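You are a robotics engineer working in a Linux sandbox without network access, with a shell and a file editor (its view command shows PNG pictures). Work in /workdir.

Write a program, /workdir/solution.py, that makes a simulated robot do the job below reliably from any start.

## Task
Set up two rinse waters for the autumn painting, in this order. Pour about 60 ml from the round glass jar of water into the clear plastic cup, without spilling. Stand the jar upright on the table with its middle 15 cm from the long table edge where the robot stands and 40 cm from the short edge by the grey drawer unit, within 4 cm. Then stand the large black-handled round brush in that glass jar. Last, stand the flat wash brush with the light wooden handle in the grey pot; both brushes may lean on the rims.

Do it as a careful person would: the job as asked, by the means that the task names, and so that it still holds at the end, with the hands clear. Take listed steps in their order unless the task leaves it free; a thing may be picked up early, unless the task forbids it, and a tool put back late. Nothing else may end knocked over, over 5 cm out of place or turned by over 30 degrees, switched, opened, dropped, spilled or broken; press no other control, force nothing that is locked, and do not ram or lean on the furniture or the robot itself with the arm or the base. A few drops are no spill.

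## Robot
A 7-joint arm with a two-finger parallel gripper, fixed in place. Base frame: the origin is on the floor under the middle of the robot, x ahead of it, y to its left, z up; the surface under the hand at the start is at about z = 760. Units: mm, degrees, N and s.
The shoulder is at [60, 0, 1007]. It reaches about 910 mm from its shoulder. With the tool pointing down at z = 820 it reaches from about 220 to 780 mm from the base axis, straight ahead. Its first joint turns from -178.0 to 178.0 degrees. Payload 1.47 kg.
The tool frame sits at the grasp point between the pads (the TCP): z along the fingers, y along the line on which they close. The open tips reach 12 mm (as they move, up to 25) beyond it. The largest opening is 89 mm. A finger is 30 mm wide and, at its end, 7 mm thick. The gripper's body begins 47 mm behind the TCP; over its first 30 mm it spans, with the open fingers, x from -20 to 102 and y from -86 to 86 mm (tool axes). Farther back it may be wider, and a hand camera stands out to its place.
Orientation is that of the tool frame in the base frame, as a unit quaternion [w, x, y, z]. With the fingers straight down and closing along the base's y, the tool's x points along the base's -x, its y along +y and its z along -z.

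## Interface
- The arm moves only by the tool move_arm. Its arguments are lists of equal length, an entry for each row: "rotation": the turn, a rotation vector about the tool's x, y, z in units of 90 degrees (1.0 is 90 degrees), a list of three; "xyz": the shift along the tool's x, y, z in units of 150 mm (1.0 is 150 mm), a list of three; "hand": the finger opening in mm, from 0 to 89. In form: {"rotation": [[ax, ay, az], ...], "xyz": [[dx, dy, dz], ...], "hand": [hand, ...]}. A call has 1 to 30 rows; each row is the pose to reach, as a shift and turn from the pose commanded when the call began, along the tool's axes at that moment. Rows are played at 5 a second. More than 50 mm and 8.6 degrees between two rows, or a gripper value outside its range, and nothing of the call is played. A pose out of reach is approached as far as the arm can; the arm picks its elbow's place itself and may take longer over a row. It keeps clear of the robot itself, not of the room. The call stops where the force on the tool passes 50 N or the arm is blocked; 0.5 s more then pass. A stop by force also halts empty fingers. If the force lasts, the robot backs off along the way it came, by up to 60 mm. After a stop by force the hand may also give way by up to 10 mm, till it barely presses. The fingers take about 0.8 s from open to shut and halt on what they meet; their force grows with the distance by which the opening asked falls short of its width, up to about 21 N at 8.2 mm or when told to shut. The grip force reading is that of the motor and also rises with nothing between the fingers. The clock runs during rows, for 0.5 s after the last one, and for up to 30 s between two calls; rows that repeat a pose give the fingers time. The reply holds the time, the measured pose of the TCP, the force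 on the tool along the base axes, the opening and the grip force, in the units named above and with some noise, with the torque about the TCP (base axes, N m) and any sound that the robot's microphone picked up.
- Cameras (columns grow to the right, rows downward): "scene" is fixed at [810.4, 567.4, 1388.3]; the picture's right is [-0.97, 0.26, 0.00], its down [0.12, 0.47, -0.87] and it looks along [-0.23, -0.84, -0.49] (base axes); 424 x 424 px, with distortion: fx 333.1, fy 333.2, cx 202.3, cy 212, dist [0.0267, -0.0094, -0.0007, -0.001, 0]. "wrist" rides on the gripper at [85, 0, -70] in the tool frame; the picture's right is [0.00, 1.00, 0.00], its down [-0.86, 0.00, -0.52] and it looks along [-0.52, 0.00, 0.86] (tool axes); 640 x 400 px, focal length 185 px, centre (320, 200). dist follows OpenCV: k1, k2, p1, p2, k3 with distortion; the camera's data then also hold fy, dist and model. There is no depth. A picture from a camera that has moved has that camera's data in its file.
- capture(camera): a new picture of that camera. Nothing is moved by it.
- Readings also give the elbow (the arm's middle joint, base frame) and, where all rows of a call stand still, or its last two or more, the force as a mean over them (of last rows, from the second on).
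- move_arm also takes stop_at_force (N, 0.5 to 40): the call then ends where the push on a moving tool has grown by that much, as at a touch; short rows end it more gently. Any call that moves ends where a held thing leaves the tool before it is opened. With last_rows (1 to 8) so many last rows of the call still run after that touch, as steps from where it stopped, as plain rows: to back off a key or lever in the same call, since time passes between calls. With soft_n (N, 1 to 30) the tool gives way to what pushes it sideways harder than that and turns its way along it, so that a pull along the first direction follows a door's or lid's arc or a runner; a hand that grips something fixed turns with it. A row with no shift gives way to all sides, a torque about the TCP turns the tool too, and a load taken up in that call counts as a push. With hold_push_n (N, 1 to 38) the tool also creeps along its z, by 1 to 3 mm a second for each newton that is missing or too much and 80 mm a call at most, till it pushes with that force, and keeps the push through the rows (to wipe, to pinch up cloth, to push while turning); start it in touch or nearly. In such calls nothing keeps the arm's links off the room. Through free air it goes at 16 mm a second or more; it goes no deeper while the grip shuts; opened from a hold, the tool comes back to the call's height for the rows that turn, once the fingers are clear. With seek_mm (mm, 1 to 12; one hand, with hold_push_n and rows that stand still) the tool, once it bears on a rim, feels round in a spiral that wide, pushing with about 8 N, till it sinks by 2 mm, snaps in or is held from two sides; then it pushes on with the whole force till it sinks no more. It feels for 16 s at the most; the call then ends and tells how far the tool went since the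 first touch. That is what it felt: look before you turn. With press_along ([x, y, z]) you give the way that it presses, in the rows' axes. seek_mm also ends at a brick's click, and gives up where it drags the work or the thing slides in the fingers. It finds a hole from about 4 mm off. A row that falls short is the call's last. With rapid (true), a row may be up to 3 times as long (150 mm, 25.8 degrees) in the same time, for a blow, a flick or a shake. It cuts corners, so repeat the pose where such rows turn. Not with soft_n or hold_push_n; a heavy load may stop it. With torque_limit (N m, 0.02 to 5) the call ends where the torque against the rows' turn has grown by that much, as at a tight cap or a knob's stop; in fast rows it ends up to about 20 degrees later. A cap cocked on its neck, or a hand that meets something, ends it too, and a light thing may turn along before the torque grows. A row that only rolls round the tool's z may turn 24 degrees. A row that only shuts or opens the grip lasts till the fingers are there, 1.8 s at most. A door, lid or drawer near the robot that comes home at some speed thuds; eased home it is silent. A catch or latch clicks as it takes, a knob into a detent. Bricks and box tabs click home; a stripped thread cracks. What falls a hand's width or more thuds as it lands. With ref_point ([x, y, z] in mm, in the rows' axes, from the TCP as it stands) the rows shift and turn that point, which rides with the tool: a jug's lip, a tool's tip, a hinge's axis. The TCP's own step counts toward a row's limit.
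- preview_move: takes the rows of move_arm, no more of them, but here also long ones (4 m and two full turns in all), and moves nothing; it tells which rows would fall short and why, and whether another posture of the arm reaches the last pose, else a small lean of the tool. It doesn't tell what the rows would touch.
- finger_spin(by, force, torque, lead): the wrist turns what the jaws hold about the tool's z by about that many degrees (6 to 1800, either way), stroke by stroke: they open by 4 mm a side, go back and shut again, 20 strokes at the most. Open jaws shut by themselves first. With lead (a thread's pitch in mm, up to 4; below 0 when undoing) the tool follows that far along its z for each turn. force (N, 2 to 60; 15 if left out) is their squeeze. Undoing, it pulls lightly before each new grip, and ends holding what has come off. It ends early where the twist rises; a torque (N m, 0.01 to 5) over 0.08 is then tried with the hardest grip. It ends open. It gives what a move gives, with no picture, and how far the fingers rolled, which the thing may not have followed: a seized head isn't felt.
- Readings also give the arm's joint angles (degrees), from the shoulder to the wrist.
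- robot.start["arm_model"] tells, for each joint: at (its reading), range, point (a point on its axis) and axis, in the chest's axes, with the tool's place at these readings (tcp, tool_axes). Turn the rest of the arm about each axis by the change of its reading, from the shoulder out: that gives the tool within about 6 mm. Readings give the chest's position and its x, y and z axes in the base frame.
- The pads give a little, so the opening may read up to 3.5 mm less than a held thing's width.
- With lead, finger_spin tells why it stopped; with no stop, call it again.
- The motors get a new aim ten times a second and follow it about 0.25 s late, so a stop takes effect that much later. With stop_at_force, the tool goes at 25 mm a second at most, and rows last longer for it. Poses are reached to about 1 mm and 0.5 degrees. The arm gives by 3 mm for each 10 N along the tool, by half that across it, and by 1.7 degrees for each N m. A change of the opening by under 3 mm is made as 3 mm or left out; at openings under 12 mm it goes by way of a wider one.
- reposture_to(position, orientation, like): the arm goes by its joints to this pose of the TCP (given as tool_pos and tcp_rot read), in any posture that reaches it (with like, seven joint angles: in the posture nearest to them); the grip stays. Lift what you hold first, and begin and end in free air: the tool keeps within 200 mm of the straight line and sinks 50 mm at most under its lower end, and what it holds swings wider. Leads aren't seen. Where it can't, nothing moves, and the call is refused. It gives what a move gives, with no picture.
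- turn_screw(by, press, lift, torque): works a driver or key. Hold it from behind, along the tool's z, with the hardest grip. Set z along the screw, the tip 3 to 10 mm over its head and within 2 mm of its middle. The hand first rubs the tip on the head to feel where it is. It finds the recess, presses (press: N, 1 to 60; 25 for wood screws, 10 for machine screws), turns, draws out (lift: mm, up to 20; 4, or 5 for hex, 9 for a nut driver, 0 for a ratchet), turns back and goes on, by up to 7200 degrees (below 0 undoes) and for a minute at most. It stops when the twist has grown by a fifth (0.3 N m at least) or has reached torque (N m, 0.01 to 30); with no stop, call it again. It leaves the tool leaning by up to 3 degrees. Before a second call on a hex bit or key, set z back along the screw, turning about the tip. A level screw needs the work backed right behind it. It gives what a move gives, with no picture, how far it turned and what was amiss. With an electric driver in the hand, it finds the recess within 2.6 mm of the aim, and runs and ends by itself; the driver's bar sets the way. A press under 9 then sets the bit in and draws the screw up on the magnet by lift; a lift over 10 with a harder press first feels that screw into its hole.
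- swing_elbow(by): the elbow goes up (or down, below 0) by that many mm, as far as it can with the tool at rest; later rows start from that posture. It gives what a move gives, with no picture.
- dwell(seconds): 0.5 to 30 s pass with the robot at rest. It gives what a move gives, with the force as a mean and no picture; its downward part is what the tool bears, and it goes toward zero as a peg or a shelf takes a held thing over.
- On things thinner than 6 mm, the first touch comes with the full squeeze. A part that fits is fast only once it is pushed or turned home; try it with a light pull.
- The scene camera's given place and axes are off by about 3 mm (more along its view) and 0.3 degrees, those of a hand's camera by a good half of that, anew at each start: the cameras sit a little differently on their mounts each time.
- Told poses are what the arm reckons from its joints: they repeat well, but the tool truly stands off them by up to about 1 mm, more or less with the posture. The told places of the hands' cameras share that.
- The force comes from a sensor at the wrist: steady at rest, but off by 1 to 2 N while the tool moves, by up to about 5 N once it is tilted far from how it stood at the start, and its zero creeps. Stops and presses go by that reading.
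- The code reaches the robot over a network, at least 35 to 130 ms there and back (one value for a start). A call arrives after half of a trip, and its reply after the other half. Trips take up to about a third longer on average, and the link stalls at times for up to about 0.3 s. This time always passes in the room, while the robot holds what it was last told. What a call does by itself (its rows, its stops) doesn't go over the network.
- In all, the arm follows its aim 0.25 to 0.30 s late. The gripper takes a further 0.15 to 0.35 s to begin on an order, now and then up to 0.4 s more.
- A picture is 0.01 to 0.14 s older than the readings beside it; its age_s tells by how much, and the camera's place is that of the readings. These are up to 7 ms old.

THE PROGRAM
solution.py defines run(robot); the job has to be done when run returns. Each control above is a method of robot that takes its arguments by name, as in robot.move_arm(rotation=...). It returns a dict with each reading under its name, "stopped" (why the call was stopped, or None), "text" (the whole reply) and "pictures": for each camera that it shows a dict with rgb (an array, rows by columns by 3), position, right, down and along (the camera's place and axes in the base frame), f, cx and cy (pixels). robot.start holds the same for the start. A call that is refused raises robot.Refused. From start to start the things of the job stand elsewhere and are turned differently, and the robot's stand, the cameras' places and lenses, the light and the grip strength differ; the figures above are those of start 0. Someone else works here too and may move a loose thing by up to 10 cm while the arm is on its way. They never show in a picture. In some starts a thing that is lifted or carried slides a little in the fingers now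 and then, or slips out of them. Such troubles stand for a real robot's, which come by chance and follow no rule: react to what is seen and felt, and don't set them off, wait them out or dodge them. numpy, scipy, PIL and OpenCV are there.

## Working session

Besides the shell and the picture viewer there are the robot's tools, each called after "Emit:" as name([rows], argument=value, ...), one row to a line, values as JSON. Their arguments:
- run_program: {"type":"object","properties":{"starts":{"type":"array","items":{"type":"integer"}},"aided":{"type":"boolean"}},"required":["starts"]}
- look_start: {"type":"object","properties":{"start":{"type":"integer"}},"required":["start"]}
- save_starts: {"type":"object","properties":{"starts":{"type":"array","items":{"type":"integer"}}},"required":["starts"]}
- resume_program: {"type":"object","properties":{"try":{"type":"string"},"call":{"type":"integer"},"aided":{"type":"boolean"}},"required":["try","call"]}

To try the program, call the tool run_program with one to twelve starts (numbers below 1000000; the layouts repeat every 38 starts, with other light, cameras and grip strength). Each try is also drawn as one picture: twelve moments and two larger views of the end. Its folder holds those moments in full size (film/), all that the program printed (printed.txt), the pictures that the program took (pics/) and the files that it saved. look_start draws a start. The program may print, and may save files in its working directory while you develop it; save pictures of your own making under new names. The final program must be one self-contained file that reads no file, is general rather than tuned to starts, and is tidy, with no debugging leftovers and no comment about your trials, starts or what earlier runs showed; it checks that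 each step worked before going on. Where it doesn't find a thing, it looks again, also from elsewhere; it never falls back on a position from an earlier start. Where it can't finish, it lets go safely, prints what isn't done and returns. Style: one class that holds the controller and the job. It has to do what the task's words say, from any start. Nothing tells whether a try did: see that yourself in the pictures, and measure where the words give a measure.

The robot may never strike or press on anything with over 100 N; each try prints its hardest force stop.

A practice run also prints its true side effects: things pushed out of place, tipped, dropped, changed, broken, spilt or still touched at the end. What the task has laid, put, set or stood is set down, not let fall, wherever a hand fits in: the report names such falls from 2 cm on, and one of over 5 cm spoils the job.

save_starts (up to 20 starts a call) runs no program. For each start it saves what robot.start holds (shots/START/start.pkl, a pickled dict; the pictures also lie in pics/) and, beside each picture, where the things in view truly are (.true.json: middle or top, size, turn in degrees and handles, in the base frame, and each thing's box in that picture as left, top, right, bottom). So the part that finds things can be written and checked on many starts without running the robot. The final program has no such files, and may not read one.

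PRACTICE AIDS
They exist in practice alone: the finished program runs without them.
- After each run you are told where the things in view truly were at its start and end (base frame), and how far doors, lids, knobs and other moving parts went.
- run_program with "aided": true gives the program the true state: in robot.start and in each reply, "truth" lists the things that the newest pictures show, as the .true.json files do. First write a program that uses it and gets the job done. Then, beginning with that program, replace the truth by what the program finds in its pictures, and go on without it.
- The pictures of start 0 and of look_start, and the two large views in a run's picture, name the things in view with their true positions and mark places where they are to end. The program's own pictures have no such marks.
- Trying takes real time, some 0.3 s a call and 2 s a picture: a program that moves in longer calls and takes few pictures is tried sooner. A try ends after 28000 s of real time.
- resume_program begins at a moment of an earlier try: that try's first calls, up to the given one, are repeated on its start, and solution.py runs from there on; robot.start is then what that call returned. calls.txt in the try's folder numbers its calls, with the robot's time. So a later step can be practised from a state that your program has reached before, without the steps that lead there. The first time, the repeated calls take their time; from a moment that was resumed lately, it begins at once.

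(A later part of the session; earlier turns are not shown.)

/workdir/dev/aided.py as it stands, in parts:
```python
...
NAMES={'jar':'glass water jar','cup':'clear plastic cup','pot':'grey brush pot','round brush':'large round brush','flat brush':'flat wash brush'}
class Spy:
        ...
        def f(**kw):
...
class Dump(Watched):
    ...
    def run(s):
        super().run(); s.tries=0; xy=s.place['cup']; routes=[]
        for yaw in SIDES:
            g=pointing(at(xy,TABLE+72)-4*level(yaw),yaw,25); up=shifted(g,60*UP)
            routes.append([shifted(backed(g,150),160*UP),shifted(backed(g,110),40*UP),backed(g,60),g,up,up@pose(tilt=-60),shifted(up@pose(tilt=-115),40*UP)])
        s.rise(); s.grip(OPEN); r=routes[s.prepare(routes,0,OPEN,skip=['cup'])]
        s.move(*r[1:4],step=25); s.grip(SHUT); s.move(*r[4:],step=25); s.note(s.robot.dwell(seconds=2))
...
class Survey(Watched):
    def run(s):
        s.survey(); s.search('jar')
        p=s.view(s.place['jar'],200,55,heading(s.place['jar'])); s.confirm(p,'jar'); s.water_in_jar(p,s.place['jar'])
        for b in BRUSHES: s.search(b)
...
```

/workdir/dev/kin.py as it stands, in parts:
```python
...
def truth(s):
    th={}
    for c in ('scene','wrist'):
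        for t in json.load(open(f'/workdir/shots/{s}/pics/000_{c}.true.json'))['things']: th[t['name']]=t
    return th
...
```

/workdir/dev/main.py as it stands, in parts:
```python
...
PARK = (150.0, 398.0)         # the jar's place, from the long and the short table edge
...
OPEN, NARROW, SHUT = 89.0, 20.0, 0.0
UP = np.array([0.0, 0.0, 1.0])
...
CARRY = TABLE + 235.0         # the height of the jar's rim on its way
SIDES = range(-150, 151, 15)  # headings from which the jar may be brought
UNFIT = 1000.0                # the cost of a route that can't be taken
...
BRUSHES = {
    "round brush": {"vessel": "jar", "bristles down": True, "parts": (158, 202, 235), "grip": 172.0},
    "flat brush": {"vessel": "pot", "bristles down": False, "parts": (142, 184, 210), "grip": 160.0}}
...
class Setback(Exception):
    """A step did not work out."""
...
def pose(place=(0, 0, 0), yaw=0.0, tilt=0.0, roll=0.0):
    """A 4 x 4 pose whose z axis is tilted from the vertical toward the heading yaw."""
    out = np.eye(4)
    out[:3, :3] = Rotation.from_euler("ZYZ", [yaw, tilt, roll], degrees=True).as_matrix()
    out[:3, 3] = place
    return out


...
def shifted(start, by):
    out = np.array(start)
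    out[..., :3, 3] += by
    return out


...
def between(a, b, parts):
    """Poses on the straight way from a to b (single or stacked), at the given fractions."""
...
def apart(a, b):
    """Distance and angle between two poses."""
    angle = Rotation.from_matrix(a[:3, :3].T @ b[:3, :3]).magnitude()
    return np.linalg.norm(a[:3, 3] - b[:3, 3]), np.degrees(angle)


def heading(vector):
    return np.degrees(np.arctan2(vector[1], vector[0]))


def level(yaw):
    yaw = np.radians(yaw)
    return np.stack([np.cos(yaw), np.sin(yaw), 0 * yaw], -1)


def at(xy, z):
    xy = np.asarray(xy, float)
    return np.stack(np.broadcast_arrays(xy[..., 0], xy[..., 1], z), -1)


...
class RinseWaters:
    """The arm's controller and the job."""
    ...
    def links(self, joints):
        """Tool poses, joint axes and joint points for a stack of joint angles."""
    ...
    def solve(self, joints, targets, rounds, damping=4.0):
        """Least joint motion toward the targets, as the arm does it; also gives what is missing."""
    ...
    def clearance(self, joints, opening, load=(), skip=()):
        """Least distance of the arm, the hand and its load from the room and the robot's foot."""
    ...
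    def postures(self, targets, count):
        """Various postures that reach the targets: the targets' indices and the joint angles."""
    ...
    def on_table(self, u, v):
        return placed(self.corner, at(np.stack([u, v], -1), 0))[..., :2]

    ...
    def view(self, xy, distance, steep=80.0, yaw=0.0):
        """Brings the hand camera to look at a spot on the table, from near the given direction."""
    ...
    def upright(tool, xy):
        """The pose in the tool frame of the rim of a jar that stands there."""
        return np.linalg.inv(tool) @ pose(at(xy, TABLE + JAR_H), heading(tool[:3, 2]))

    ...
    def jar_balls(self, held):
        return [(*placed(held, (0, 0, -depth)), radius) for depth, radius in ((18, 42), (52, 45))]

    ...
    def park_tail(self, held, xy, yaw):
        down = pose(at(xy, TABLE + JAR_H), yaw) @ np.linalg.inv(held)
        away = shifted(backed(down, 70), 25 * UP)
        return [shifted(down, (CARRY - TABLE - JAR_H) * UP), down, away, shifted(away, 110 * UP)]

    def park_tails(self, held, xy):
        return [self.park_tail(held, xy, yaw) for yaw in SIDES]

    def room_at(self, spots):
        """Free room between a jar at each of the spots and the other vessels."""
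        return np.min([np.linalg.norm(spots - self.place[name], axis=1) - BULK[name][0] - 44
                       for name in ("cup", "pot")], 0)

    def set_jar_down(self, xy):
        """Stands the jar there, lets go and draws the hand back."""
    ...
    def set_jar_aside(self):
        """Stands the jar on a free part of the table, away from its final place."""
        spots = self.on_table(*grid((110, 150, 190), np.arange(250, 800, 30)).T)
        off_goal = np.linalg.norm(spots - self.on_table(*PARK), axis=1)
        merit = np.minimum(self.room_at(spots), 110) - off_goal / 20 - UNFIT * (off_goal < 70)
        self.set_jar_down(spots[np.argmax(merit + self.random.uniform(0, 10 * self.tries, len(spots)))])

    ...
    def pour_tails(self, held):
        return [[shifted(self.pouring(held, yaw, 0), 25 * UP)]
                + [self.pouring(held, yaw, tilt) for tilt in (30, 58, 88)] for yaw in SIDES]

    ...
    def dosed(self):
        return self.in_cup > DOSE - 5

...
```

```bash
cd /workdir; sed -n 800,1200p dev/main.py
```

```text
        change, fit = best_fit(score, grid(np.arange(-16, 11, 1.0), np.arange(-14, 14.1, 0.6), (-0.9, 0, 0.9),
                                           np.arange(-12, 13, 2.0)), (0.5, 0.3, 0.4, 1))
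        return np.linalg.inv(self.tool) @ poses(change[None])[0] if fit > 0.33 else None

    def water_in_jar(self, picture, xy):
        """How much water the jar holds that stands right before the camera."""
        far_side = pose(at(xy, TABLE), heading(self.tool[:3, 2]))

        def score(levels):
            rings = ring(jar_bore(levels[:, 0]), levels[:, 0], 72)[:, :, np.r_[0:20, 53:72]]
            return contrast(picture, placed(far_side, rings), 0)

        (height,), fit = best_fit(score, grid(np.arange(12, 72, 0.5)), (0.3,))
        if fit < 0.2:
            raise Setback("no water is seen in the jar")
        return volume(jar_bore, 4, height)

    def take_jar(self):
        """Finds the jar, grips it and lifts it a little."""
        xy = self.search("jar")
        costs, routes, pulls = self.jar_grasps(xy)

        def lifted(k, joints):
            held = self.upright(routes[k][-1], xy + pulls[k][:2])
            last = self.judge([[shifted(routes[k][-1], 35 * UP)]], joints, 80, skip=["jar"])[1][0]
            tails = self.park_tails(held, self.on_table(*PARK)) if self.dosed() else self.pour_tails(held)
            return self.plan_carry(last, held, tails)[0]

        best = self.prepare(routes, costs, OPEN, lifted, ["jar"])
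        route, pull = np.array(routes[best]), pulls[best]
        for k, step in enumerate((42, 25, 16), 1):
            self.move(route[k], step=step)
            picture = self.look()
            route = shifted(route, self.confirm(picture, "jar"))
        self.in_jar = self.water_in_jar(picture, self.place["jar"])
        self.move(route[3], step=10)
        self.grip(SHUT)
        centred = 70 < self.gap < 86
        if centred and np.linalg.norm(pull) > 1:
            self.move(shifted(self.tool, pull), step=5)
            self.place["jar"] = self.place["jar"] + pull[:2]
        self.grip(OPEN)
        if not centred:
            raise Setback("the jar is not between the fingers")
        self.move(route[4], step=10)
        self.confirm(self.look(), "jar")
        self.grip(SHUT)
        held = self.upright(self.tool, self.place["jar"])
        seen = self.see_rim(self.look(), held)
        if seen is None or apart(seen, held)[0] > 8 or not 77 < self.gap < 87.5:
            self.grip(OPEN)
            raise Setback("the jar is not held well")
        self.load, self.held, self.gripped = "jar", held, (held, seen)
        del self.place["jar"]
        self.move(shifted(self.tool, 35 * UP), step=16, smooth=True)

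    def track_jar(self, picture):
        """Follows a slide of the jar in the fingers; tells whether the hold is still sound."""
        held, first_seen = self.gripped
        seen = self.see_rim(picture, self.held)
        if seen is None:
            return False
        shift, turn = apart(seen, first_seen)
        if shift > 2.0 or turn > 4.5:
            self.held = seen @ np.linalg.inv(first_seen) @ held
        return shift < 15 and turn < 11 and self.gap > 75

    def jar_balls(self, held):
        return [(*placed(held, (0, 0, -depth)), radius) for depth, radius in ((18, 42), (52, 45))]

    def plan_carry(self, joints, held, tails, sequel=None):
        """The cost of the best tail, its index, and a way to its first pose that keeps the jar upright."""
        tails, load = np.array(tails), self.jar_balls(held)
        tool = self.links(joints[None])[0][0]
        up = max(CARRY - (tool @ held)[2, 3], 0) * UP
        inward = -level(heading(tool[:3, 3] - self.joint_point[1]))
        lifts = [shifted(tool, up + back * inward - aside * self.corner[:3, 1])
                 for aside, back in ((0, 0), (110, 50), (0, -60))]
        leads, best = [[lift, lift] for lift in lifts], (np.inf, None, None)
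        for patience in (35, 50, 70, 100, 200):
            lead_cost, there = self.judge(leads, joints, 84, load, ["jar"])
            lead, tail = np.divmod(np.arange(len(leads) * len(tails)), len(tails))
            cost, there = self.judge(tails[tail, :1], there[lead], 84, load, ["jar", "cup"])
            cost += lead_cost[lead] + self.judge(tails[tail, 1:], there, OPEN, skip=["jar"])[0]
            tried = set()
            for k in np.argsort(cost):
                if cost[k] > min(best[0], UNFIT) or len(tried) == 4:
                    break
                if tail[k] // 2 not in tried:
                    tried.add(tail[k] // 2)
                    total = (cost[k] + min(sequel(there[k]), UNFIT / 2)) / 2 if sequel else cost[k]
                    if total < best[0]:
                        best = total, tail[k], [*leads[lead[k]], tails[tail[k], 0]]
            if best[0] < patience:
                break
            spots = self.random.uniform([100, 250, -130], [520, 750, 130], (9, 3))
            leads = [[lifts[k % 3], pose(at(self.on_table(u, v), CARRY + 30), heading(self.on_table(u, v)) + turn)
                      @ np.linalg.inv(held)] for k, (u, v, turn) in enumerate(spots)]
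        return best

    def carry(self, tails, sequel=None):
        """Carries the jar upright to the start of the tail that suits the arm best; gives its heading."""
        _, index, way = self.plan_carry(self.joints, self.held, tails, sequel)
        if way is None:
            raise Setback("no clear way was found for the jar")
        self.move(*way, step=34, turn=6, smooth=True)
        return SIDES[index]

    def park_tail(self, held, xy, yaw):
        down = pose(at(xy, TABLE + JAR_H), yaw) @ np.linalg.inv(held)
        away = shifted(backed(down, 70), 25 * UP)
        return [shifted(down, (CARRY - TABLE - JAR_H) * UP), down, away, shifted(away, 110 * UP)]

    def park_tails(self, held, xy):
        return [self.park_tail(held, xy, yaw) for yaw in SIDES]

    def room_at(self, spots):
        """Free room between a jar at each of the spots and the other vessels."""
        return np.min([np.linalg.norm(spots - self.place[name], axis=1) - BULK[name][0] - 44
                       for name in ("cup", "pot")], 0)

    def set_jar_down(self, xy):
        """Stands the jar there, lets go and draws the hand back."""
        yaw = self.carry(self.park_tails(self.held, xy))
        self.track_jar(self.look())
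        _, down, away, clear = self.park_tail(self.held, xy, yaw)
        self.move(shifted(down, 14 * UP), step=34, turn=6, smooth=True)
        if not self.feel(shifted(down, -12 * UP), 2.0) or self.tool[2, 3] > down[2, 3] + 12:
            raise Setback("the jar did not come to stand on the table")
        self.place["jar"] = xy
        self.release(OPEN)
        self.move(away, step=20)
        self.move(clear)

    def set_jar_aside(self):
        """Stands the jar on a free part of the table, away from its final place."""
        spots = self.on_table(*grid((110, 150, 190), np.arange(250, 800, 30)).T)
        off_goal = np.linalg.norm(spots - self.on_table(*PARK), axis=1)
        merit = np.minimum(self.room_at(spots), 110) - off_goal / 20 - UNFIT * (off_goal < 70)
        self.set_jar_down(spots[np.argmax(merit + self.random.uniform(0, 10 * self.tries, len(spots)))])

    def park_jar(self):
        """Stands the jar at its place, as far from a crowding vessel as the tolerance lets it."""
        goal = self.on_table(*PARK)
        if self.load != "jar":
            if np.linalg.norm(self.search("jar") - goal) < 28:
                return
            self.take_jar()
        offsets = np.r_[[[0, 0]], 20 * level(np.arange(0, 360, 30))[:, :2]]
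        self.set_jar_down(goal + offsets[np.argmax(np.minimum(self.room_at(goal + offsets), 22))])
        self.confirm(self.look(), "jar")

    # ---------------------------------------------------------------- pouring

    def pouring(self, held, yaw, tilt, back=0.0):
        """The tool's pose with the jar tilted and its lip over the cup."""
        jar, ahead = pose(yaw=yaw, tilt=tilt), LIP_AHEAD - back
        lip = at(self.place["cup"], TABLE + CUP_H + lip_height(tilt, ahead)) + ahead * level(yaw)
        return shifted(jar, lip - JAR_R * jar[:3, 0]) @ np.linalg.inv(held)

    def pour_tails(self, held):
        return [[shifted(self.pouring(held, yaw, 0), 25 * UP)]
                + [self.pouring(held, yaw, tilt) for tilt in (30, 58, 88)] for yaw in SIDES]

    def tilting(self, yaw, start, end, rate):
        count = int(np.ceil(abs(end - start) * 5 / rate))
        return [self.pouring(self.held, yaw, tilt) for tilt in np.linspace(start, end, count + 1)[1:]]

    def water_in_cup(self, picture):
        """How much water the cup holds, seen from above, or None where no water line shows."""
        def score(waters):
            rings = ring(cup_bore(waters[:, 0]), waters[:, 0], 72)
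            return contrast(picture, rings + at(waters[:, 1:] + self.place["cup"], TABLE)[:, None, None], 0)

        offsets = np.arange(-3, 3.1, 1)
        water, fit = best_fit(score, grid(np.arange(4, 70, 2), offsets, offsets), (1, 0.5, 0.5))
        return max(volume(cup_bore, 6.5, water[0]), 0.0) if fit > 0.17 else None

    def dosed(self):
        return self.in_cup > DOSE - 5

    def fill_cup(self):
        """Pours most of the dose, then tops it up as the water line in the cup demands."""
        if self.load != "jar":
            self.take_jar()
        parking = self.park_tails(self.held, self.on_table(*PARK))
        yaw = self.carry(self.pour_tails(self.held), lambda joints: self.plan_carry(joints, self.held, parking)[0])
        rest = min(50.0, tilt_that_keeps(self.in_jar) - 10)
        sound = self.track_jar(self.look())
        if sound:
            self.move(*[shifted(self.pouring(self.held, yaw, tilt, 8), (25 + tilt / 2) * UP)
                        for tilt in np.linspace(0, rest, 13)], turn=4.5)
            self.confirm(self.look(), "cup")
        end, poured = 0.0, False
        for _ in range(8):
            if not sound:
                self.right_jar()
                self.set_jar_aside()
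                raise Setback("the jar slid in the fingers")
            self.move(self.pouring(self.held, yaw, rest, 8), step=12, turn=3)
            picture = self.look()
            self.confirm(picture, "cup")
            seen = self.water_in_cup(picture)
            if seen is None and poured and end > tilt_that_keeps(self.in_jar - DOSE) + POUR_LAG + 6:
                raise Setback("no water is seen in the cup")
            self.in_jar -= (seen or 0.0) - self.in_cup
            self.in_cup = seen or 0.0
            if self.dosed():
                self.follow([self.pouring(self.held, yaw, rest, 4)] + self.tilting(yaw, rest, 0, 25))
                self.move(shifted(self.tool, 25 * UP), step=15)
                return
            sound = self.track_jar(picture)
            if sound:
                aim = DOSE if self.in_cup > 25 else FIRST_DOSE
                more = tilt_that_keeps(self.in_jar + self.in_cup - aim) - tilt_that_keeps(self.in_jar)
                end = min((end if poured else tilt_that_keeps(self.in_jar) + POUR_LAG) + more, 95.0)
                self.move(self.pouring(self.held, yaw, rest), step=6)
                self.follow(self.tilting(yaw, rest, end, 10) + [self.pouring(self.held, yaw, end)] * 6
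                            + self.tilting(yaw, end, rest, 35))
                poured = True
        raise Setback("the cup does not fill")

    def right_jar(self):
        """Takes the held jar up to the carrying height and turns it upright."""
        jar = self.tool @ self.held
        up = max(CARRY - jar[2, 3], 0) * UP
        straight = pose(jar[:3, 3] + up, heading(jar[:3, 1]) - 90) @ np.linalg.inv(self.held)
        self.move(shifted(self.tool, up / 2), straight, step=20, turn=4)

    # ---------------------------------------------------------------- the brushes

    def brush_grasps(self, name, tip, butt):
        """Ways to pick up a lying brush: costs, routes, and the brush's pose in the tool frame.

        A brush's frame sits at the end that goes down into the vessel, with z along the brush."""
        costs, routes, holds = [], [], []
        ends = (tip, butt) if BRUSHES[name]["bristles down"] else (butt, tip)
        for penalty, (low, high) in ((0, ends), (30, ends[::-1])):
            brush = pose(at(low, TABLE + 6), heading(high - low), 90)
            for lean, cant in grid((10, 3, 20), (0, -7, 7, -14, 14, -22, 22)):
                sin, cos = np.sin(np.radians(lean)), np.cos(np.radians(lean))
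                hold = pose((0, 0, BRUSHES[name]["grip"]), cant, 90 + lean)
                hold = backed(hold, (25 * cos + 15 * sin - 4.5) / cos + abs(cant) / 5)
                grasp = brush @ hold
                inward = -level(heading(grasp[:3, 3] - self.joint_point[1]))
                far = np.clip(np.linalg.norm(grasp[:2, 3]) - 600, 0, 140)
                costs.append(penalty + abs(lean - 10) / 2 + cant ** 2 / 16)
                routes.append([shifted(grasp, 270 * UP + far * inward),
                               shifted(backed(grasp, 60), 65 * UP + far / 5 * inward), backed(grasp, 30), grasp])
                holds.append(np.linalg.inv(hold))
        return np.array(costs), routes, holds

    def take_brush(self, name):
        """Finds the brush, feels for the table with the fingers on both sides of it, and lifts it."""
        ends = self.search(name)
        costs, routes, holds = self.brush_grasps(name, *ends)
        self.rise()
        self.grip(NARROW)
        best = self.prepare(routes, costs, NARROW)
        for k in (1, 2):
            self.move(routes[best][k])
            yaws = heading(ends[0] - ends[1]) + np.arange(-20, 21, 2)
            seen = self.find_brush(self.look(), name, ends.mean(0), 150, yaws)
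            if seen is None or np.linalg.norm(seen - ends, axis=1).max() > 15:
                raise Setback(f"the {name} is not where it was")
            ends = seen
            routes = self.brush_grasps(name, *ends)[1]
        grasp = routes[best][3]
        self.move(backed(grasp, 12), step=15)
        for opening in (15, SHUT):
            self.feel(backed(grasp, -9), 3.0)
            self.move(backed(self.tool, 0.8))
            if opening == SHUT and self.tool[2, 3] > grasp[2, 3] + 5:
                raise Setback(f"the fingers did not get down beside the {name}")
            self.grip(opening)
        if not 4 < self.gap < 14:
            raise Setback(f"the {name} is not in the fingers")
        self.load, self.held = name, np.linalg.inv(self.tool) @ grasp @ holds[best]
        self.way_back = routes[best]
        self.move(*routes[best][2::-1], step=30)

    def brush_balls(self):
        return [(*placed(self.held, (0, 0, along)), 7) for along in (0, 45, 90, 220)]

    def stand_route(self, vessel, yaw):
        """The way to put the held brush into the vessel so that it leans toward that heading."""
        floor, foot, lean = SEATS[vessel]
        middle = at(self.place[vessel], TABLE + floor)

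        def brush(out, up, tilt):
            return pose(middle - out * level(yaw) + up * UP, yaw, tilt) @ np.linalg.inv(self.held)

        seated = brush(foot, 0, lean)
        over = brush(-4, BULK[vessel][1] + 22 - middle[2], lean - 10)
        return [shifted(over, 45 * UP), over, brush(foot / 2, 40, lean - 8),
                shifted(seated, 9 * pose(yaw=yaw, tilt=lean)[:3, 2]), seated, shifted(backed(seated, 45), 15 * UP)]

    def brush_stands(self, name):
        """Whether the brush is seen leaning in its vessel, either end down."""
        vessel, length = BRUSHES[name]["vessel"], BRUSHES[name]["parts"][2]
        floor, foot, lean = SEATS[vessel]
        for yaw in (0, 60, -60):
            picture = self.view(self.place[vessel], 400, 85, yaw)
            self.confirm(picture, vessel)
            like = brush_colour(picture, name)

            def score(leans):
                sides = level(leans[:, 0])
                ways = sides * np.sin(np.radians(leans[:, 1:2])) + UP * np.cos(np.radians(leans[:, 1:2]))
                feet = (at(self.place[vessel], TABLE + floor - 4) - (foot + 5) * sides
                        + leans[:, 2:] * level(leans[:, 0] + 90))
                return np.maximum(brush_score(picture, like, name, feet, ways),
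                                  brush_score(picture, like, name, feet + length * ways, -ways))

            leans = grid(np.arange(0, 360, 2), lean + np.arange(-6, 13, 3), np.arange(-18, 19, 3))
            if best_fit(score, leans, (1, 1, 1))[1] > 0.5:
                return True
        return False

    def stand_brush(self, name):
        """Lowers the brush into its vessel till it rests on the floor by the rim, and lets go."""
        vessel = BRUSHES[name]["vessel"]
        if self.load != name:
            if self.tries and self.brush_stands(name):
                return
            self.take_brush(name)
        headings = range(-180, 180, 15)
        routes = [self.stand_route(vessel, yaw) for yaw in headings]
        yaw = headings[self.prepare(routes, 0, 30, load=self.brush_balls())]
        for k in (1, 2):
            self.confirm(self.look(), vessel)
            route = self.stand_route(vessel, yaw)
            self.move(route[k], step=20, turn=4)
        self.move(route[3], step=20, turn=4)
        self.feel(between(route[3], route[4], [1.8])[0], 1.2)
        self.release(32)
        self.move(route[5], step=15)
        if not self.brush_stands(name):
            raise Setback(f"the {name} is not seen standing in the {vessel}")

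    def lay_brush_back(self):
        self.prepare([self.way_back], 0, NARROW, load=self.brush_balls())
        self.move(*self.way_back[1:3], step=25)
        self.feel(backed(self.way_back[3], -9), 3.0)
        self.release(NARROW)

    # ---------------------------------------------------------------- the job

    def recover(self):
        """Gets the hand, and what it holds, back into free air."""
        if self.load == "jar":
            self.right_jar()
        elif self.load:
            self.rise()
        else:
            if self.hand == SHUT:
                self.grip(OPEN if self.gap > 40 else NARROW)
            self.rise(60)

    def attempt(self, *steps, tries=6):
        """Runs the steps, starting over after a setback; tells whether they worked."""
        for number in range(tries):
            self.tries = number
            try:
                if number:
                    self.recover()
                for step in steps:
                    step()
                return True
            except (Setback, self.robot.Refused) as setback:
                print("Setback:", setback)
        return False

    def let_go(self):
        if self.load == "jar":
            self.set_jar_aside()
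        elif self.load:
            self.lay_brush_back()

    def run(self):
        steps = [("find the table, the cup and the pot", self.survey),
                 ("pour about 60 ml into the cup", self.fill_cup),
                 ("stand the jar at its place", self.park_jar),
                 ("stand the round brush in the jar", lambda: self.stand_brush("round brush")),
                 ("stand the flat brush in the pot", lambda: self.stand_brush("flat brush"))]
        while steps and self.attempt(steps[0][1]):
            steps.pop(0)
        if steps:
            self.attempt(self.recover, self.let_go, self.recover, tries=3)
            print("Not done:", "; ".join(text for text, _ in steps))
        else:
            print(f"Done, with about {self.in_cup:.0f} ml in the cup.")


def run(robot):
    RinseWaters(robot).run()
```

```bash
cd /workdir; cat dev/fake.py dev/allfake.sh dev/summ.sh dev/lg.py dev/replay.py
```

```text
import sys,time,traceback
from aided import *
import kin
class Fake:
    class Refused(Exception): pass
    def __init__(s,k,jitter=None):
        s.start=dict(kin.load(k)); s.tr=kin.truth(k)
        if jitter: jitter(s.tr)
        s.start['truth']=list(s.tr.values()); s.m=RinseWaters(s); s.q=np.array(s.start['joint angles']); s.gap=89; s.t=0; s.minroom=1e3
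    def rep(s,stopped=None):
        T=s.m.links(s.q[None])[0][0]; x,y,z,w=Rotation.from_matrix(T[:3,:3]).as_quat()
        return {'t':s.t,'tool_pos':T[:3,3],'tcp_rot':[w,x,y,z],'joint angles':s.q,'finger_gap':s.gap,'stopped':stopped,'truth':list(s.tr.values()),'mean force':[0,0,0]}
    def move_arm(s,rotation,xyz,hand,stop_at_force=None):
        T0=s.m.links(s.q[None])[0][0]; prev=T0
        for r,p in zip(rotation,xyz):
            L=pose(np.array(p)*150); L[:3,:3]=Rotation.from_rotvec(np.array(r)*np.pi/2).as_matrix(); T=T0@L
            d,a=apart(prev,T); assert d<50 and a<8.6,(d,a)
            for U in between(prev,T,[.5,1]): s.q=s.m.solve(s.q[None],U[None],3)[0][0]
            prev=T; s.t+=.2
        s.t+=.5
        if hand[-1]==0 and s.gap==89: s.gap=80
        elif hand[-1]==0 and s.gap<50: s.gap=9
        elif hand[-1]>0:
            if s.gap==80 and T[0,3]<500: s.tr['glass water jar']=dict(s.tr['glass water jar'],centre=list(T[:3,3]))
            s.gap=hand[-1]
        return s.rep('as much as was asked' if stop_at_force else None)
    def reposture_to(s,position,orientation,like): s.q=np.array(like); s.t+=4; return s.rep()
    def dwell(s,seconds): return s.rep()
    def capture(s,camera): return {'pictures':{camera:None}}
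if __name__=='__main__':
    for k in map(int,sys.argv[1:]):
        t=time.time(); print('start',k); f=Fake(k)
        try: run(f,Dump if os.environ.get('DUMP') else Aided)
        except Exception as e: print('FAILED',repr(e)); traceback.print_exc(limit=-2) if not isinstance(e,Setback) else None
        print('   cpu %.1f sim %.0f'%(time.time()-t,f.t))
#!/bin/bash
export OMP_NUM_THREADS=1
python3 fake.py $(seq 0 2 37) > /tmp/fa.txt 2>&1 &
python3 fake.py $(seq 1 2 37) > /tmp/fb.txt 2>&1
wait
cat /tmp/fa.txt /tmp/fb.txt | awk -v L=$1 '/^start/{s=$2} /FAILED|setback|Error|File/{print s,$0} /prepare|carry/{if($4>L)print s,$0} /cpu/{c=c" "$2} END{print c}' | cut -c1-170
import pickle,sys,cv2,numpy as np
np.set_printoptions(precision=1,suppress=True,linewidth=170)
def load(run):
    L=pickle.load(open(f'/workdir/runs/{run}/log.pkl','rb'))
    for e in L:
        e['pic']['rgb']=cv2.imdecode(e['pic']['rgb'],1)
        for k in ('position','right','down','along'): e['pic'][k]=np.array(e['pic'][k],float)
    return L
def sheet(L,idx,cols=3,scale=1,out='/workdir/m.png'):
    ims=[]
    for i in idx:
        im=np.zeros((400,640,3),np.uint8); r=L[i]['pic']['rgb'][:400,:,::-1]; im[:,:r.shape[1]]=r
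        im=cv2.resize(im,None,fx=scale,fy=scale,interpolation=cv2.INTER_CUBIC if scale>1 else cv2.INTER_AREA); cv2.putText(im,f"{i} n{L[i]['n']} {L[i]['tag'][1]}",(4,14),0,.5,(0,0,255)); ims.append(im)
    while len(ims)%cols: ims.append(ims[0]*0)
    cv2.imwrite(out,np.vstack([np.hstack(ims[i:i+cols]) for i in range(0,len(ims),cols)]))
if __name__=='__main__':
    L=load(sys.argv[1])
    if len(sys.argv)>2: sheet(L,[int(a) for a in sys.argv[4:]],int(sys.argv[2]),float(sys.argv[3]))
    else:
        prev={}
        for i,e in enumerate(L):
            ch=[]
            for k,t in e['truth'].items():
                v=(tuple(t['centre']),t.get('yaw'),t.get('tilt'))
                if prev.get(k)!=v: ch.append(f"{k} {np.array(v[0])} y{v[1]:.0f} t{v[2]}")
                prev[k]=v
            print(i,e['n'],'t%.0f'%e['reply']['t'],e['tag'][1],e['tool'][:3,3].round(),'gap',e['gap'],'|','; '.join(ch))
from aided import *
import lg,kin
class Stub:
    Refused=KeyError
    def __init__(s): s.start=kin.load(0); s.truth={}; s.log=[]
    def capture(s,camera): return {'pictures':{'wrist':s.e['pic']}}
def job(cls=Watched): return cls(Stub())
def at_entry(j,L,i,state=True):
    e=L[i]; j.robot.e=e; j.robot.truth=e.get('all') or {**{NAMES[k]:v for k,v in e['truth'].items()},'painting table front':e['table']}; j.robot.log=[0]*(i+1); j.tool=e['tool']; j.gap=e['gap']
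    if state and 'state' in e:
        for k,v in e['state'].items(): setattr(j,k,v if k!='place' else dict(v))
    return j.look()
```

```bash
cd /workdir/dev; cat > fake.py <<'EOF'
import sys,time,traceback
from aided import *
import kin
class Fake:
    class Refused(Exception): pass
    def __init__(s,k,jitter=None):
        s.start=dict(kin.load(k)); s.tr=kin.truth(k)
        if jitter: jitter(s.tr)
        s.m=RinseWaters(s); s.q=np.array(s.start['joint angles']); s.gap=89; s.t=0; s.minroom=1e3
    def rep(s,stopped=None):
        T=s.m.links(s.q[None])[0][0]; x,y,z,w=Rotation.from_matrix(T[:3,:3]).as_quat()
        return {'t':s.t,'tool_pos':T[:3,3],'tcp_rot':[w,x,y,z],'joint angles':s.q,'finger_gap':s.gap,'stopped':stopped}
    def move_arm(s,rotation,xyz,hand,stop_at_force=None):
        T0=s.m.links(s.q[None])[0][0]; prev=T0
        for r,p in zip(rotation,xyz):
            L=pose(np.array(p)*150); L[:3,:3]=Rotation.from_rotvec(np.array(r)*np.pi/2).as_matrix(); T=T0@L
            d,a=apart(prev,T); assert d<50 and a<8.6,(d,a)
            for U in between(prev,T,[.5,1]): s.q=s.m.solve(s.q[None],U[None],3)[0][0]
            prev=T; s.t+=.2
        s.t+=.5
        if hand[-1]==0 and s.gap==89: s.gap=82
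        elif hand[-1]==0 and s.gap<50: s.gap=9
        elif hand[-1]>0: s.gap=hand[-1]
        return s.rep('as much as was asked' if stop_at_force else None)
    def reposture_to(s,position,orientation,like): s.q=np.array(like); s.t+=4; return s.rep()
class Blind(RinseWaters):
    pours=0
    def look(s): return None
    def fit_camera(s,p): pass
    def fit_corner(s,p):
        T=s.robot.tr['painting table front']['top']; s.corner=pose((T[0]-135,T[1]-885,0)); return True
    def find_vessel(s,p,name,*a):
        if name=='jar' and 'jar' in s.place: return s.place['jar']
        return np.array(s.robot.tr[NAMES[name]]['centre'][:2])
    def find_brush(s,p,name,*a):
        t=s.robot.tr[NAMES[name]]; c=np.array(t['centre'][:2]); w=level(t['yaw'])[:2]*BRUSHES[name]['parts'][2]/2
        return np.array([c+w,c-w])
    def see_rim(s,p,held): return held
    def water_in_jar(s,p,xy): return 158
    def water_in_cup(s,p): s.pours+=1; return [None,47,60][min(s.pours-1,2)]
    def brush_stands(s,name): s.view(s.place[BRUSHES[name]['vessel']],400,85,0); return not s.tries
    def judge(s,*a,**k):
        r=super().judge(*a,**k); return r
    def plan_carry(s,*a,**k):
        r=super().plan_carry(*a,**k)
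        if sys._getframe(1).f_code.co_name=='carry': print('  carry',sys._getframe(2).f_code.co_name,'cost %.0f'%r[0])
        return r
    def move(s,*st,**k):
        super().move(*st,**k)
        load=s.jar_balls(s.held) if s.load=='jar' else ()
        c=s.clearance(s.joints[None],s.gap,(),['jar','cup','pot'])[0]
        fr=sys._getframe(1).f_code.co_name
        if c<6 and fr not in('take_brush',): print('  tight',fr,'room %.0f'%c)
        if fr=='take_jar' and k.get('step')==16 and k.get('smooth'): print('  grasp pitch %.0f held'%np.degrees(np.arcsin(-s.tool[2,2])),s.held[:3,3])
if __name__=='__main__':
    for k in map(int,sys.argv[1:]):
        t=time.time(); print('start',k); f=Fake(k)
        try: Blind(f).run()
        except Exception as e: print('FAILED',repr(e)); traceback.print_exc(limit=-2)
        print('   cpu %.1f sim %.0f'%(time.time()-t,f.t))
EOF
cat > allfake.sh <<'EOF'
#!/bin/bash
export OMP_NUM_THREADS=1
python3 fake.py $(seq 0 2 37) > /tmp/fa.txt 2>&1 &
python3 fake.py $(seq 1 2 37) > /tmp/fb.txt 2>&1
wait
cat /tmp/fa.txt /tmp/fb.txt | awk -v L=$1 '/^start/{s=$2} /FAILED|Setback|Error|File|Not done|tight/{print s,$0} /carry/{if($4>L)print s,$0} /cpu/{c=c" "$2} END{print c}' | cut -c1-170
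EOF
time python3 fake.py 0 5
```

```text
start 0
  grasp pitch 20 held [ 30.1   0.2 -10.8]
  carry fill_cup cost 30
  carry set_jar_down cost 31
Done, with about 60 ml in the cup.
   cpu 9.2 sim 135
start 5
  grasp pitch 28 held [ 35.7  -0.  -13.9]
  carry fill_cup cost 36
  carry set_jar_down cost 41
Done, with about 60 ml in the cup.
   cpu 14.4 sim 153
real	0m24.180s
user	0m24.131s
sys	0m0.220s
```

```bash
cd /workdir/dev; time ./allfake.sh 60; cat /tmp/fa.txt /tmp/fb.txt | grep grasp | sort | uniq -c
```

```text
2   carry set_jar_down cost 80
6   carry set_jar_down cost 67
30   carry set_jar_down cost inf
30 Setback: no clear way was found for the jar
30   carry set_jar_down cost 67
34   tight take_jar room 4
7   carry fill_cup cost 263
7   carry set_jar_down cost inf
7 Setback: no clear way was found for the jar
7   carry set_jar_down cost inf
7 Setback: no clear way was found for the jar
7   carry set_jar_down cost inf
7 Setback: no clear way was found for the jar
7   carry set_jar_down cost inf
7 Setback: no clear way was found for the jar
7   carry set_jar_down cost inf
7 Setback: no clear way was found for the jar
7   carry set_jar_down cost inf
7 Setback: no clear way was found for the jar
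7 Not done: stand the jar at its place; stand the round brush in the jar; stand the flat brush in the pot
17   carry set_jar_down cost 74
31   carry fill_cup cost 64
31   carry set_jar_down cost 70
 10.1 25.0 24.2 27.9 12.6 18.7 20.6 14.7 9.5 17.2 20.1 20.3 27.4 14.0 20.5 27.6 10.9 23.8 17.3 17.2 17.5 14.2 44.1 8.0 19.4 14.2 18.6 31.6 22.7 10.0 33.1 19.5 21.2 13.0 2
      1   grasp pitch 20 held [ 30.1   0.2 -10.8]
      1   grasp pitch 20 held [ 36.1   0.  -12.1]
     13   grasp pitch 28 held [ 35.7   0.  -13.9]
      1   grasp pitch 28 held [ 35.7   0.1 -13.7]
     22   grasp pitch 28 held [ 35.7  -0.  -13.9]
real	6m36.:00s
user	12m33.398s
sys	0m1.943s
```

```bash
cd /workdir/dev; cat > t.py <<'EOF'
from fake import *
class B(Blind):
    def park_jar(s):
        print({k:(v-s.corner[:2,3]).round() for k,v in s.place.items()}, s.joints, s.corner[:2,3])
        goal=s.on_table(*PARK)
        tails=np.array(s.park_tails(s.held,goal))
        idx,q=s.postures(tails[:,0],20)
        c,_=s.judge(tails[idx,1:],q,OPEN,skip=['jar'])
        for i,yaw in enumerate(SIDES):
            m=idx==i
            if m.any():
                k=np.argmin(np.where(m,c,1e9)); print(yaw,m.sum(),'%.0f'%c[k],q[k].round(), (c[m]<UNFIT).sum())
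        raise KeyError
for k in map(int,sys.argv[1:]):
    try: B(Fake(k)).run()
    except KeyError: pass
EOF
python3 t.py 7 30
```

```text
  grasp pitch 28 held [ 35.7   0.  -13.9]
  carry fill_cup cost 263
{'pot': array([218., 259.]), 'cup': array([ 90., 652.])} [  26.4   -1.2  -31.   134.5   46.2   92.  -143. ] [ 240. -455.]
-150 12 15 [ 44.  28. -43. 103. -13. 110. 146.] 10
-135 11 12 [ 70.  31. -65. 113. -15. 100. 134.] 7
-120 16 12 [ 60.  12. -44. 121. -32.  98. 143.] 14
-105 16 12 [ 83.   3. -61. 131. -43.  94. 143.] 12
-90 19 14 [ 58.  -9. -30. 141. -55.  91. 142.] 14
-75 20 23 [ 31. -19.  -2. 153. -62.  80. 135.] 12
-60 18 27 [ -74.  -84.   68.  144. -139.  -40. -149.] 3
-45 6 1052 [  9.  -5.  31. 163.  98. -60. -24.] 0
15 1 1067 [  24.  -55.  -65.  159. -169.  -11.  110.] 0
30 5 1035 [ -49.   -1.  -10.  159. -101.  -64.   24.] 0
45 19 29 [  59.  -23. -112.  143. -127.  -53.   40.] 15
60 20 1093 [ -41.  -15.   -6.  149.   58.   81. -135.] 0
75 17 1097 [ -75.   -6.   30.  138.   51.   92. -142.] 0
90 17 1115 [ -88.    5.   48.  128.   40.   95. -143.] 0
105 14 1118 [ -87.   18.   55.  119.   27.   98. -140.] 0
120 13 1119 [ -80.   29.   57.  109.   15.  103. -139.] 0
135 9 1122 [ -64.   30.   47.  101.   10.  112. -146.] 0
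150 10 1111 [ -43.   29.   30.   95.    6.  119. -159.] 0
  grasp pitch 28 held [ 35.7   0.  -13.9]
  carry fill_cup cost 47
{'pot': array([156., 143.]), 'cup': array([ 94., 521.])} [ 53.5  12.6 -13.6 142.6 138.4 -77.7 -21.3] [ 190. -605.]
-150 14 14 [ 46.  24. -63. 117. -24.  94. 135.] 13
-135 17 56 [ 55.  10. -63. 127. -38.  91. 139.] 13
-120 19 1095 [ 41.  -5. -43. 137. -53.  91. 142.] 0
-105 17 1096 [ 44.  25. -44. 129. 132. -64. -41.] 0
-90 18 1105 [ 36.  11. -28. 144. 113. -64. -30.] 0
-75 6 1117 [ -89.  -64.   70.  148. -163.  -22. -131.] 0
-60 1 1134 [ -73.  -54.   63.  158.  174.   -9. -118.] 0
0 5 1109 [ 14. -61. -71. 149. 171. -20. 123.] 0
15 19 23 [ -65.    8.  -18.  147. -107.  -70.   26.] 16
30 19 18 [ -59.  -16.  -13.  150.   59.   76. -133.] 17
45 20 14 [-102.   -6.   30.  138.   54.   90. -141.] 17
60 17 12 [-125.    7.   59.  128.   41.   92. -140.] 14
75 14 24 [ -90.   13.   29.  117.   34.  100. -144.] 9
90 12 1084 [ -95.   23.   41.  108.   22.  104. -143.] 0
105 13 35 [  77.  -42. -116.  100.    3.  109. -133.] 10
120 10 23 [ -85.   39.   50.   92.    1.  118. -146.] 7
135 14 1034 [ -50.   31.   13.   88.    2.  123. -170.] 0
150 7 1035 [-16.  33. -23.  87.   1. 124. 167.] 0
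```

```bash
cd /workdir/dev; cp main.py main_v1.py; python3 - <<'EOF'
s=open('main.py').read()
a=s.index('    def plan_carry('); b=s.index('    def park_tail(')
s=s[:a]+'''    def plan_carry(self, joints, held, tails, sequel=None, detours=4):
        """The cost of the best tail, its index, and a way to its first pose that keeps the jar upright."""
        tails, load = np.array(tails), self.jar_balls(held)
        tool = self.links(joints[None])[0][0]
        up = max(CARRY - (tool @ held)[2, 3], 0) * UP
        inward = -level(heading(tool[:3, 3] - self.joint_point[1]))
        lifts = [shifted(tool, up + back * inward - aside * self.corner[:3, 1])
                 for aside, back in ((0, 0), (110, 50), (0, -60))]
        leads, best = [[lift, lift] for lift in lifts], (np.inf, None, None)
        for patience in (35, 50, 70, 100, 200)[:detours + 1]:
            lead_cost, there = self.judge(leads, joints, 84, load, ["jar"])
            lead, tail = np.divmod(np.arange(len(leads) * len(tails)), len(tails))
            cost, there = self.judge(tails[tail, :1], there[lead], 84, load, ["jar", "cup"])
            cost += lead_cost[lead] + self.judge(tails[tail, 1:], there, OPEN, skip=["jar"])[0]
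            tried = set()
            for k in np.argsort(cost):
                if cost[k] > min(2 * best[0], UNFIT) or (len(tried) >= 3 and best[0] < 50):
                    break
                if tail[k] not in tried:
                    tried.add(tail[k])
                    total = (cost[k] + min(sequel(there[k]), UNFIT / 2)) / 2 if sequel else cost[k]
                    if total < best[0]:
                        best = total, tail[k], [*leads[lead[k]], tails[tail[k], 0]]
            if best[0] < patience:
                break
            spots = self.random.uniform([100, 250, -130], [520, 750, 130], (9, 3))
            leads = [[lifts[k % 3], pose(at(self.on_table(u, v), CARRY + 30), heading(self.on_table(u, v)) + turn)
                      @ np.linalg.inv(held)] for k, (u, v, turn) in enumerate(spots)]
        return best

    def plan_pour(self, joints, held):
        """The plan for the way to the cup, with a pouring side from which the jar's place can be reached."""
        parking = self.park_tails(held, [self.on_table(*PARK)])
        return self.plan_carry(joints, held, self.pour_tails(held),
                               lambda joints: self.plan_carry(joints, held, parking, detours=0)[0])

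    def carry(self, plan):
        """Carries the jar as planned; gives the index of the plan's tail."""
        _, index, way = plan
        if way is None:
            raise Setback("no clear way was found for the jar")
        self.move(*way, step=34, turn=6, smooth=True)
        return index

'''+s[b:]
s=s.replace('''            tails = self.park_tails(held, self.on_table(*PARK)) if self.dosed() else self.pour_tails(held)
            return self.plan_carry(last, held, tails)[0]
''','''            if self.dosed():
                return self.plan_carry(last, held, self.park_tails(held, [self.on_table(*PARK)]))[0]
            return self.plan_pour(last, held)[0]
''')
s=s.replace('''    def park_tails(self, held, xy):
        return [self.park_tail(held, xy, yaw) for yaw in SIDES]
''','''    def park_tails(self, held, spots):
        return [self.park_tail(held, xy, yaw) for xy in spots for yaw in SIDES]
''')
s=s.replace('''    def set_jar_down(self, xy):
        """Stands the jar there, lets go and draws the hand back."""
        yaw = self.carry(self.park_tails(self.held, xy))
''','''    def set_jar_down(self, spots):
        """Stands the jar on one of the spots, lets go and draws the hand back."""
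        index = self.carry(self.plan_carry(self.joints, self.held, self.park_tails(self.held, spots)))
        xy, yaw = spots[index // len(SIDES)], SIDES[index % len(SIDES)]
''')
s=s.replace('''        self.set_jar_down(spots[np.argmax(merit + self.random.uniform(0, 10 * self.tries, len(spots)))])
''','''        self.set_jar_down(spots[np.argsort(self.random.uniform(0, 15 + 10 * self.tries, len(spots)) - merit)[:5]])
''')
s=s.replace('''        goal = self.on_table(*PARK)
        if self.load != "jar":
''','''        goal = self.on_table(*PARK)
        if self.load == "jar" and self.tries > 1:
            self.set_jar_aside()
        if self.load != "jar":
''')
s=s.replace('''self.set_jar_down(goal + offsets[np.argmax(np.minimum(self.room_at(goal + offsets), 22))])''','''self.set_jar_down([goal + offsets[np.argmax(np.minimum(self.room_at(goal + offsets), 22))]])''')
s=s.replace('''        parking = self.park_tails(self.held, self.on_table(*PARK))
        yaw = self.carry(self.pour_tails(self.held), lambda joints: self.plan_carry(joints, self.held, parking)[0])
''','''        yaw = SIDES[self.carry(self.plan_pour(self.joints, self.held))]
''')
open('main.py','w').write(s)
s=open('fake.py').read()
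a=s.index('    def plan_carry('); b=s.index('    def move(s,*st')
s=s[:a]+'''    def carry(s,plan):
        print('  carry',sys._getframe(1).f_code.co_name,'cost %.0f'%plan[0],plan[1] is not None and SIDES[plan[1]%len(SIDES)]); return super().carry(plan)
'''+s[b:]
open('fake.py','w').write(s)
EOF
(OMP_NUM_THREADS=1 python3 fake.py 7 2 > /tmp/a.txt &  OMP_NUM_THREADS=1 python3 fake.py 30 6 >/tmp/b.txt; wait); cat /tmp/a.txt /tmp/b.txt
```

```text
start 7
  grasp pitch 28 held [ 35.7   0.  -13.9]
  carry fill_cup cost 44 90
  carry set_jar_down cost 52 45
Done, with about 60 ml in the cup.
   cpu 47.6 sim 137
start 2
  grasp pitch 28 held [ 35.7   0.  -13.9]
  carry fill_cup cost 31 -105
  carry set_jar_down cost 33 -135
Done, with about 60 ml in the cup.
   cpu 35.8 sim 139
start 30
  grasp pitch 28 held [ 35.7  -0.  -13.9]
  carry fill_cup cost 40 45
  carry set_jar_down cost 41 30
Done, with about 60 ml in the cup.
   cpu 36.2 sim 146
start 6
  grasp pitch 28 held [ 35.7  -0.  -13.9]
  carry fill_cup cost 44 -45
  carry set_jar_down cost 36 -135
Done, with about 60 ml in the cup.
   cpu 39.8 sim 145
```

```bash
cd /workdir/dev; cat ../solution.py; (nice -n 19 env OMP_NUM_THREADS=1 python3 fake.py $(seq 0 37) > /tmp/fall.txt 2>&1 &)
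```

```text
import sys; sys.path.insert(0,'/workdir/dev')
import aided
def run(robot): aided.run(robot,aided.Dump)
```

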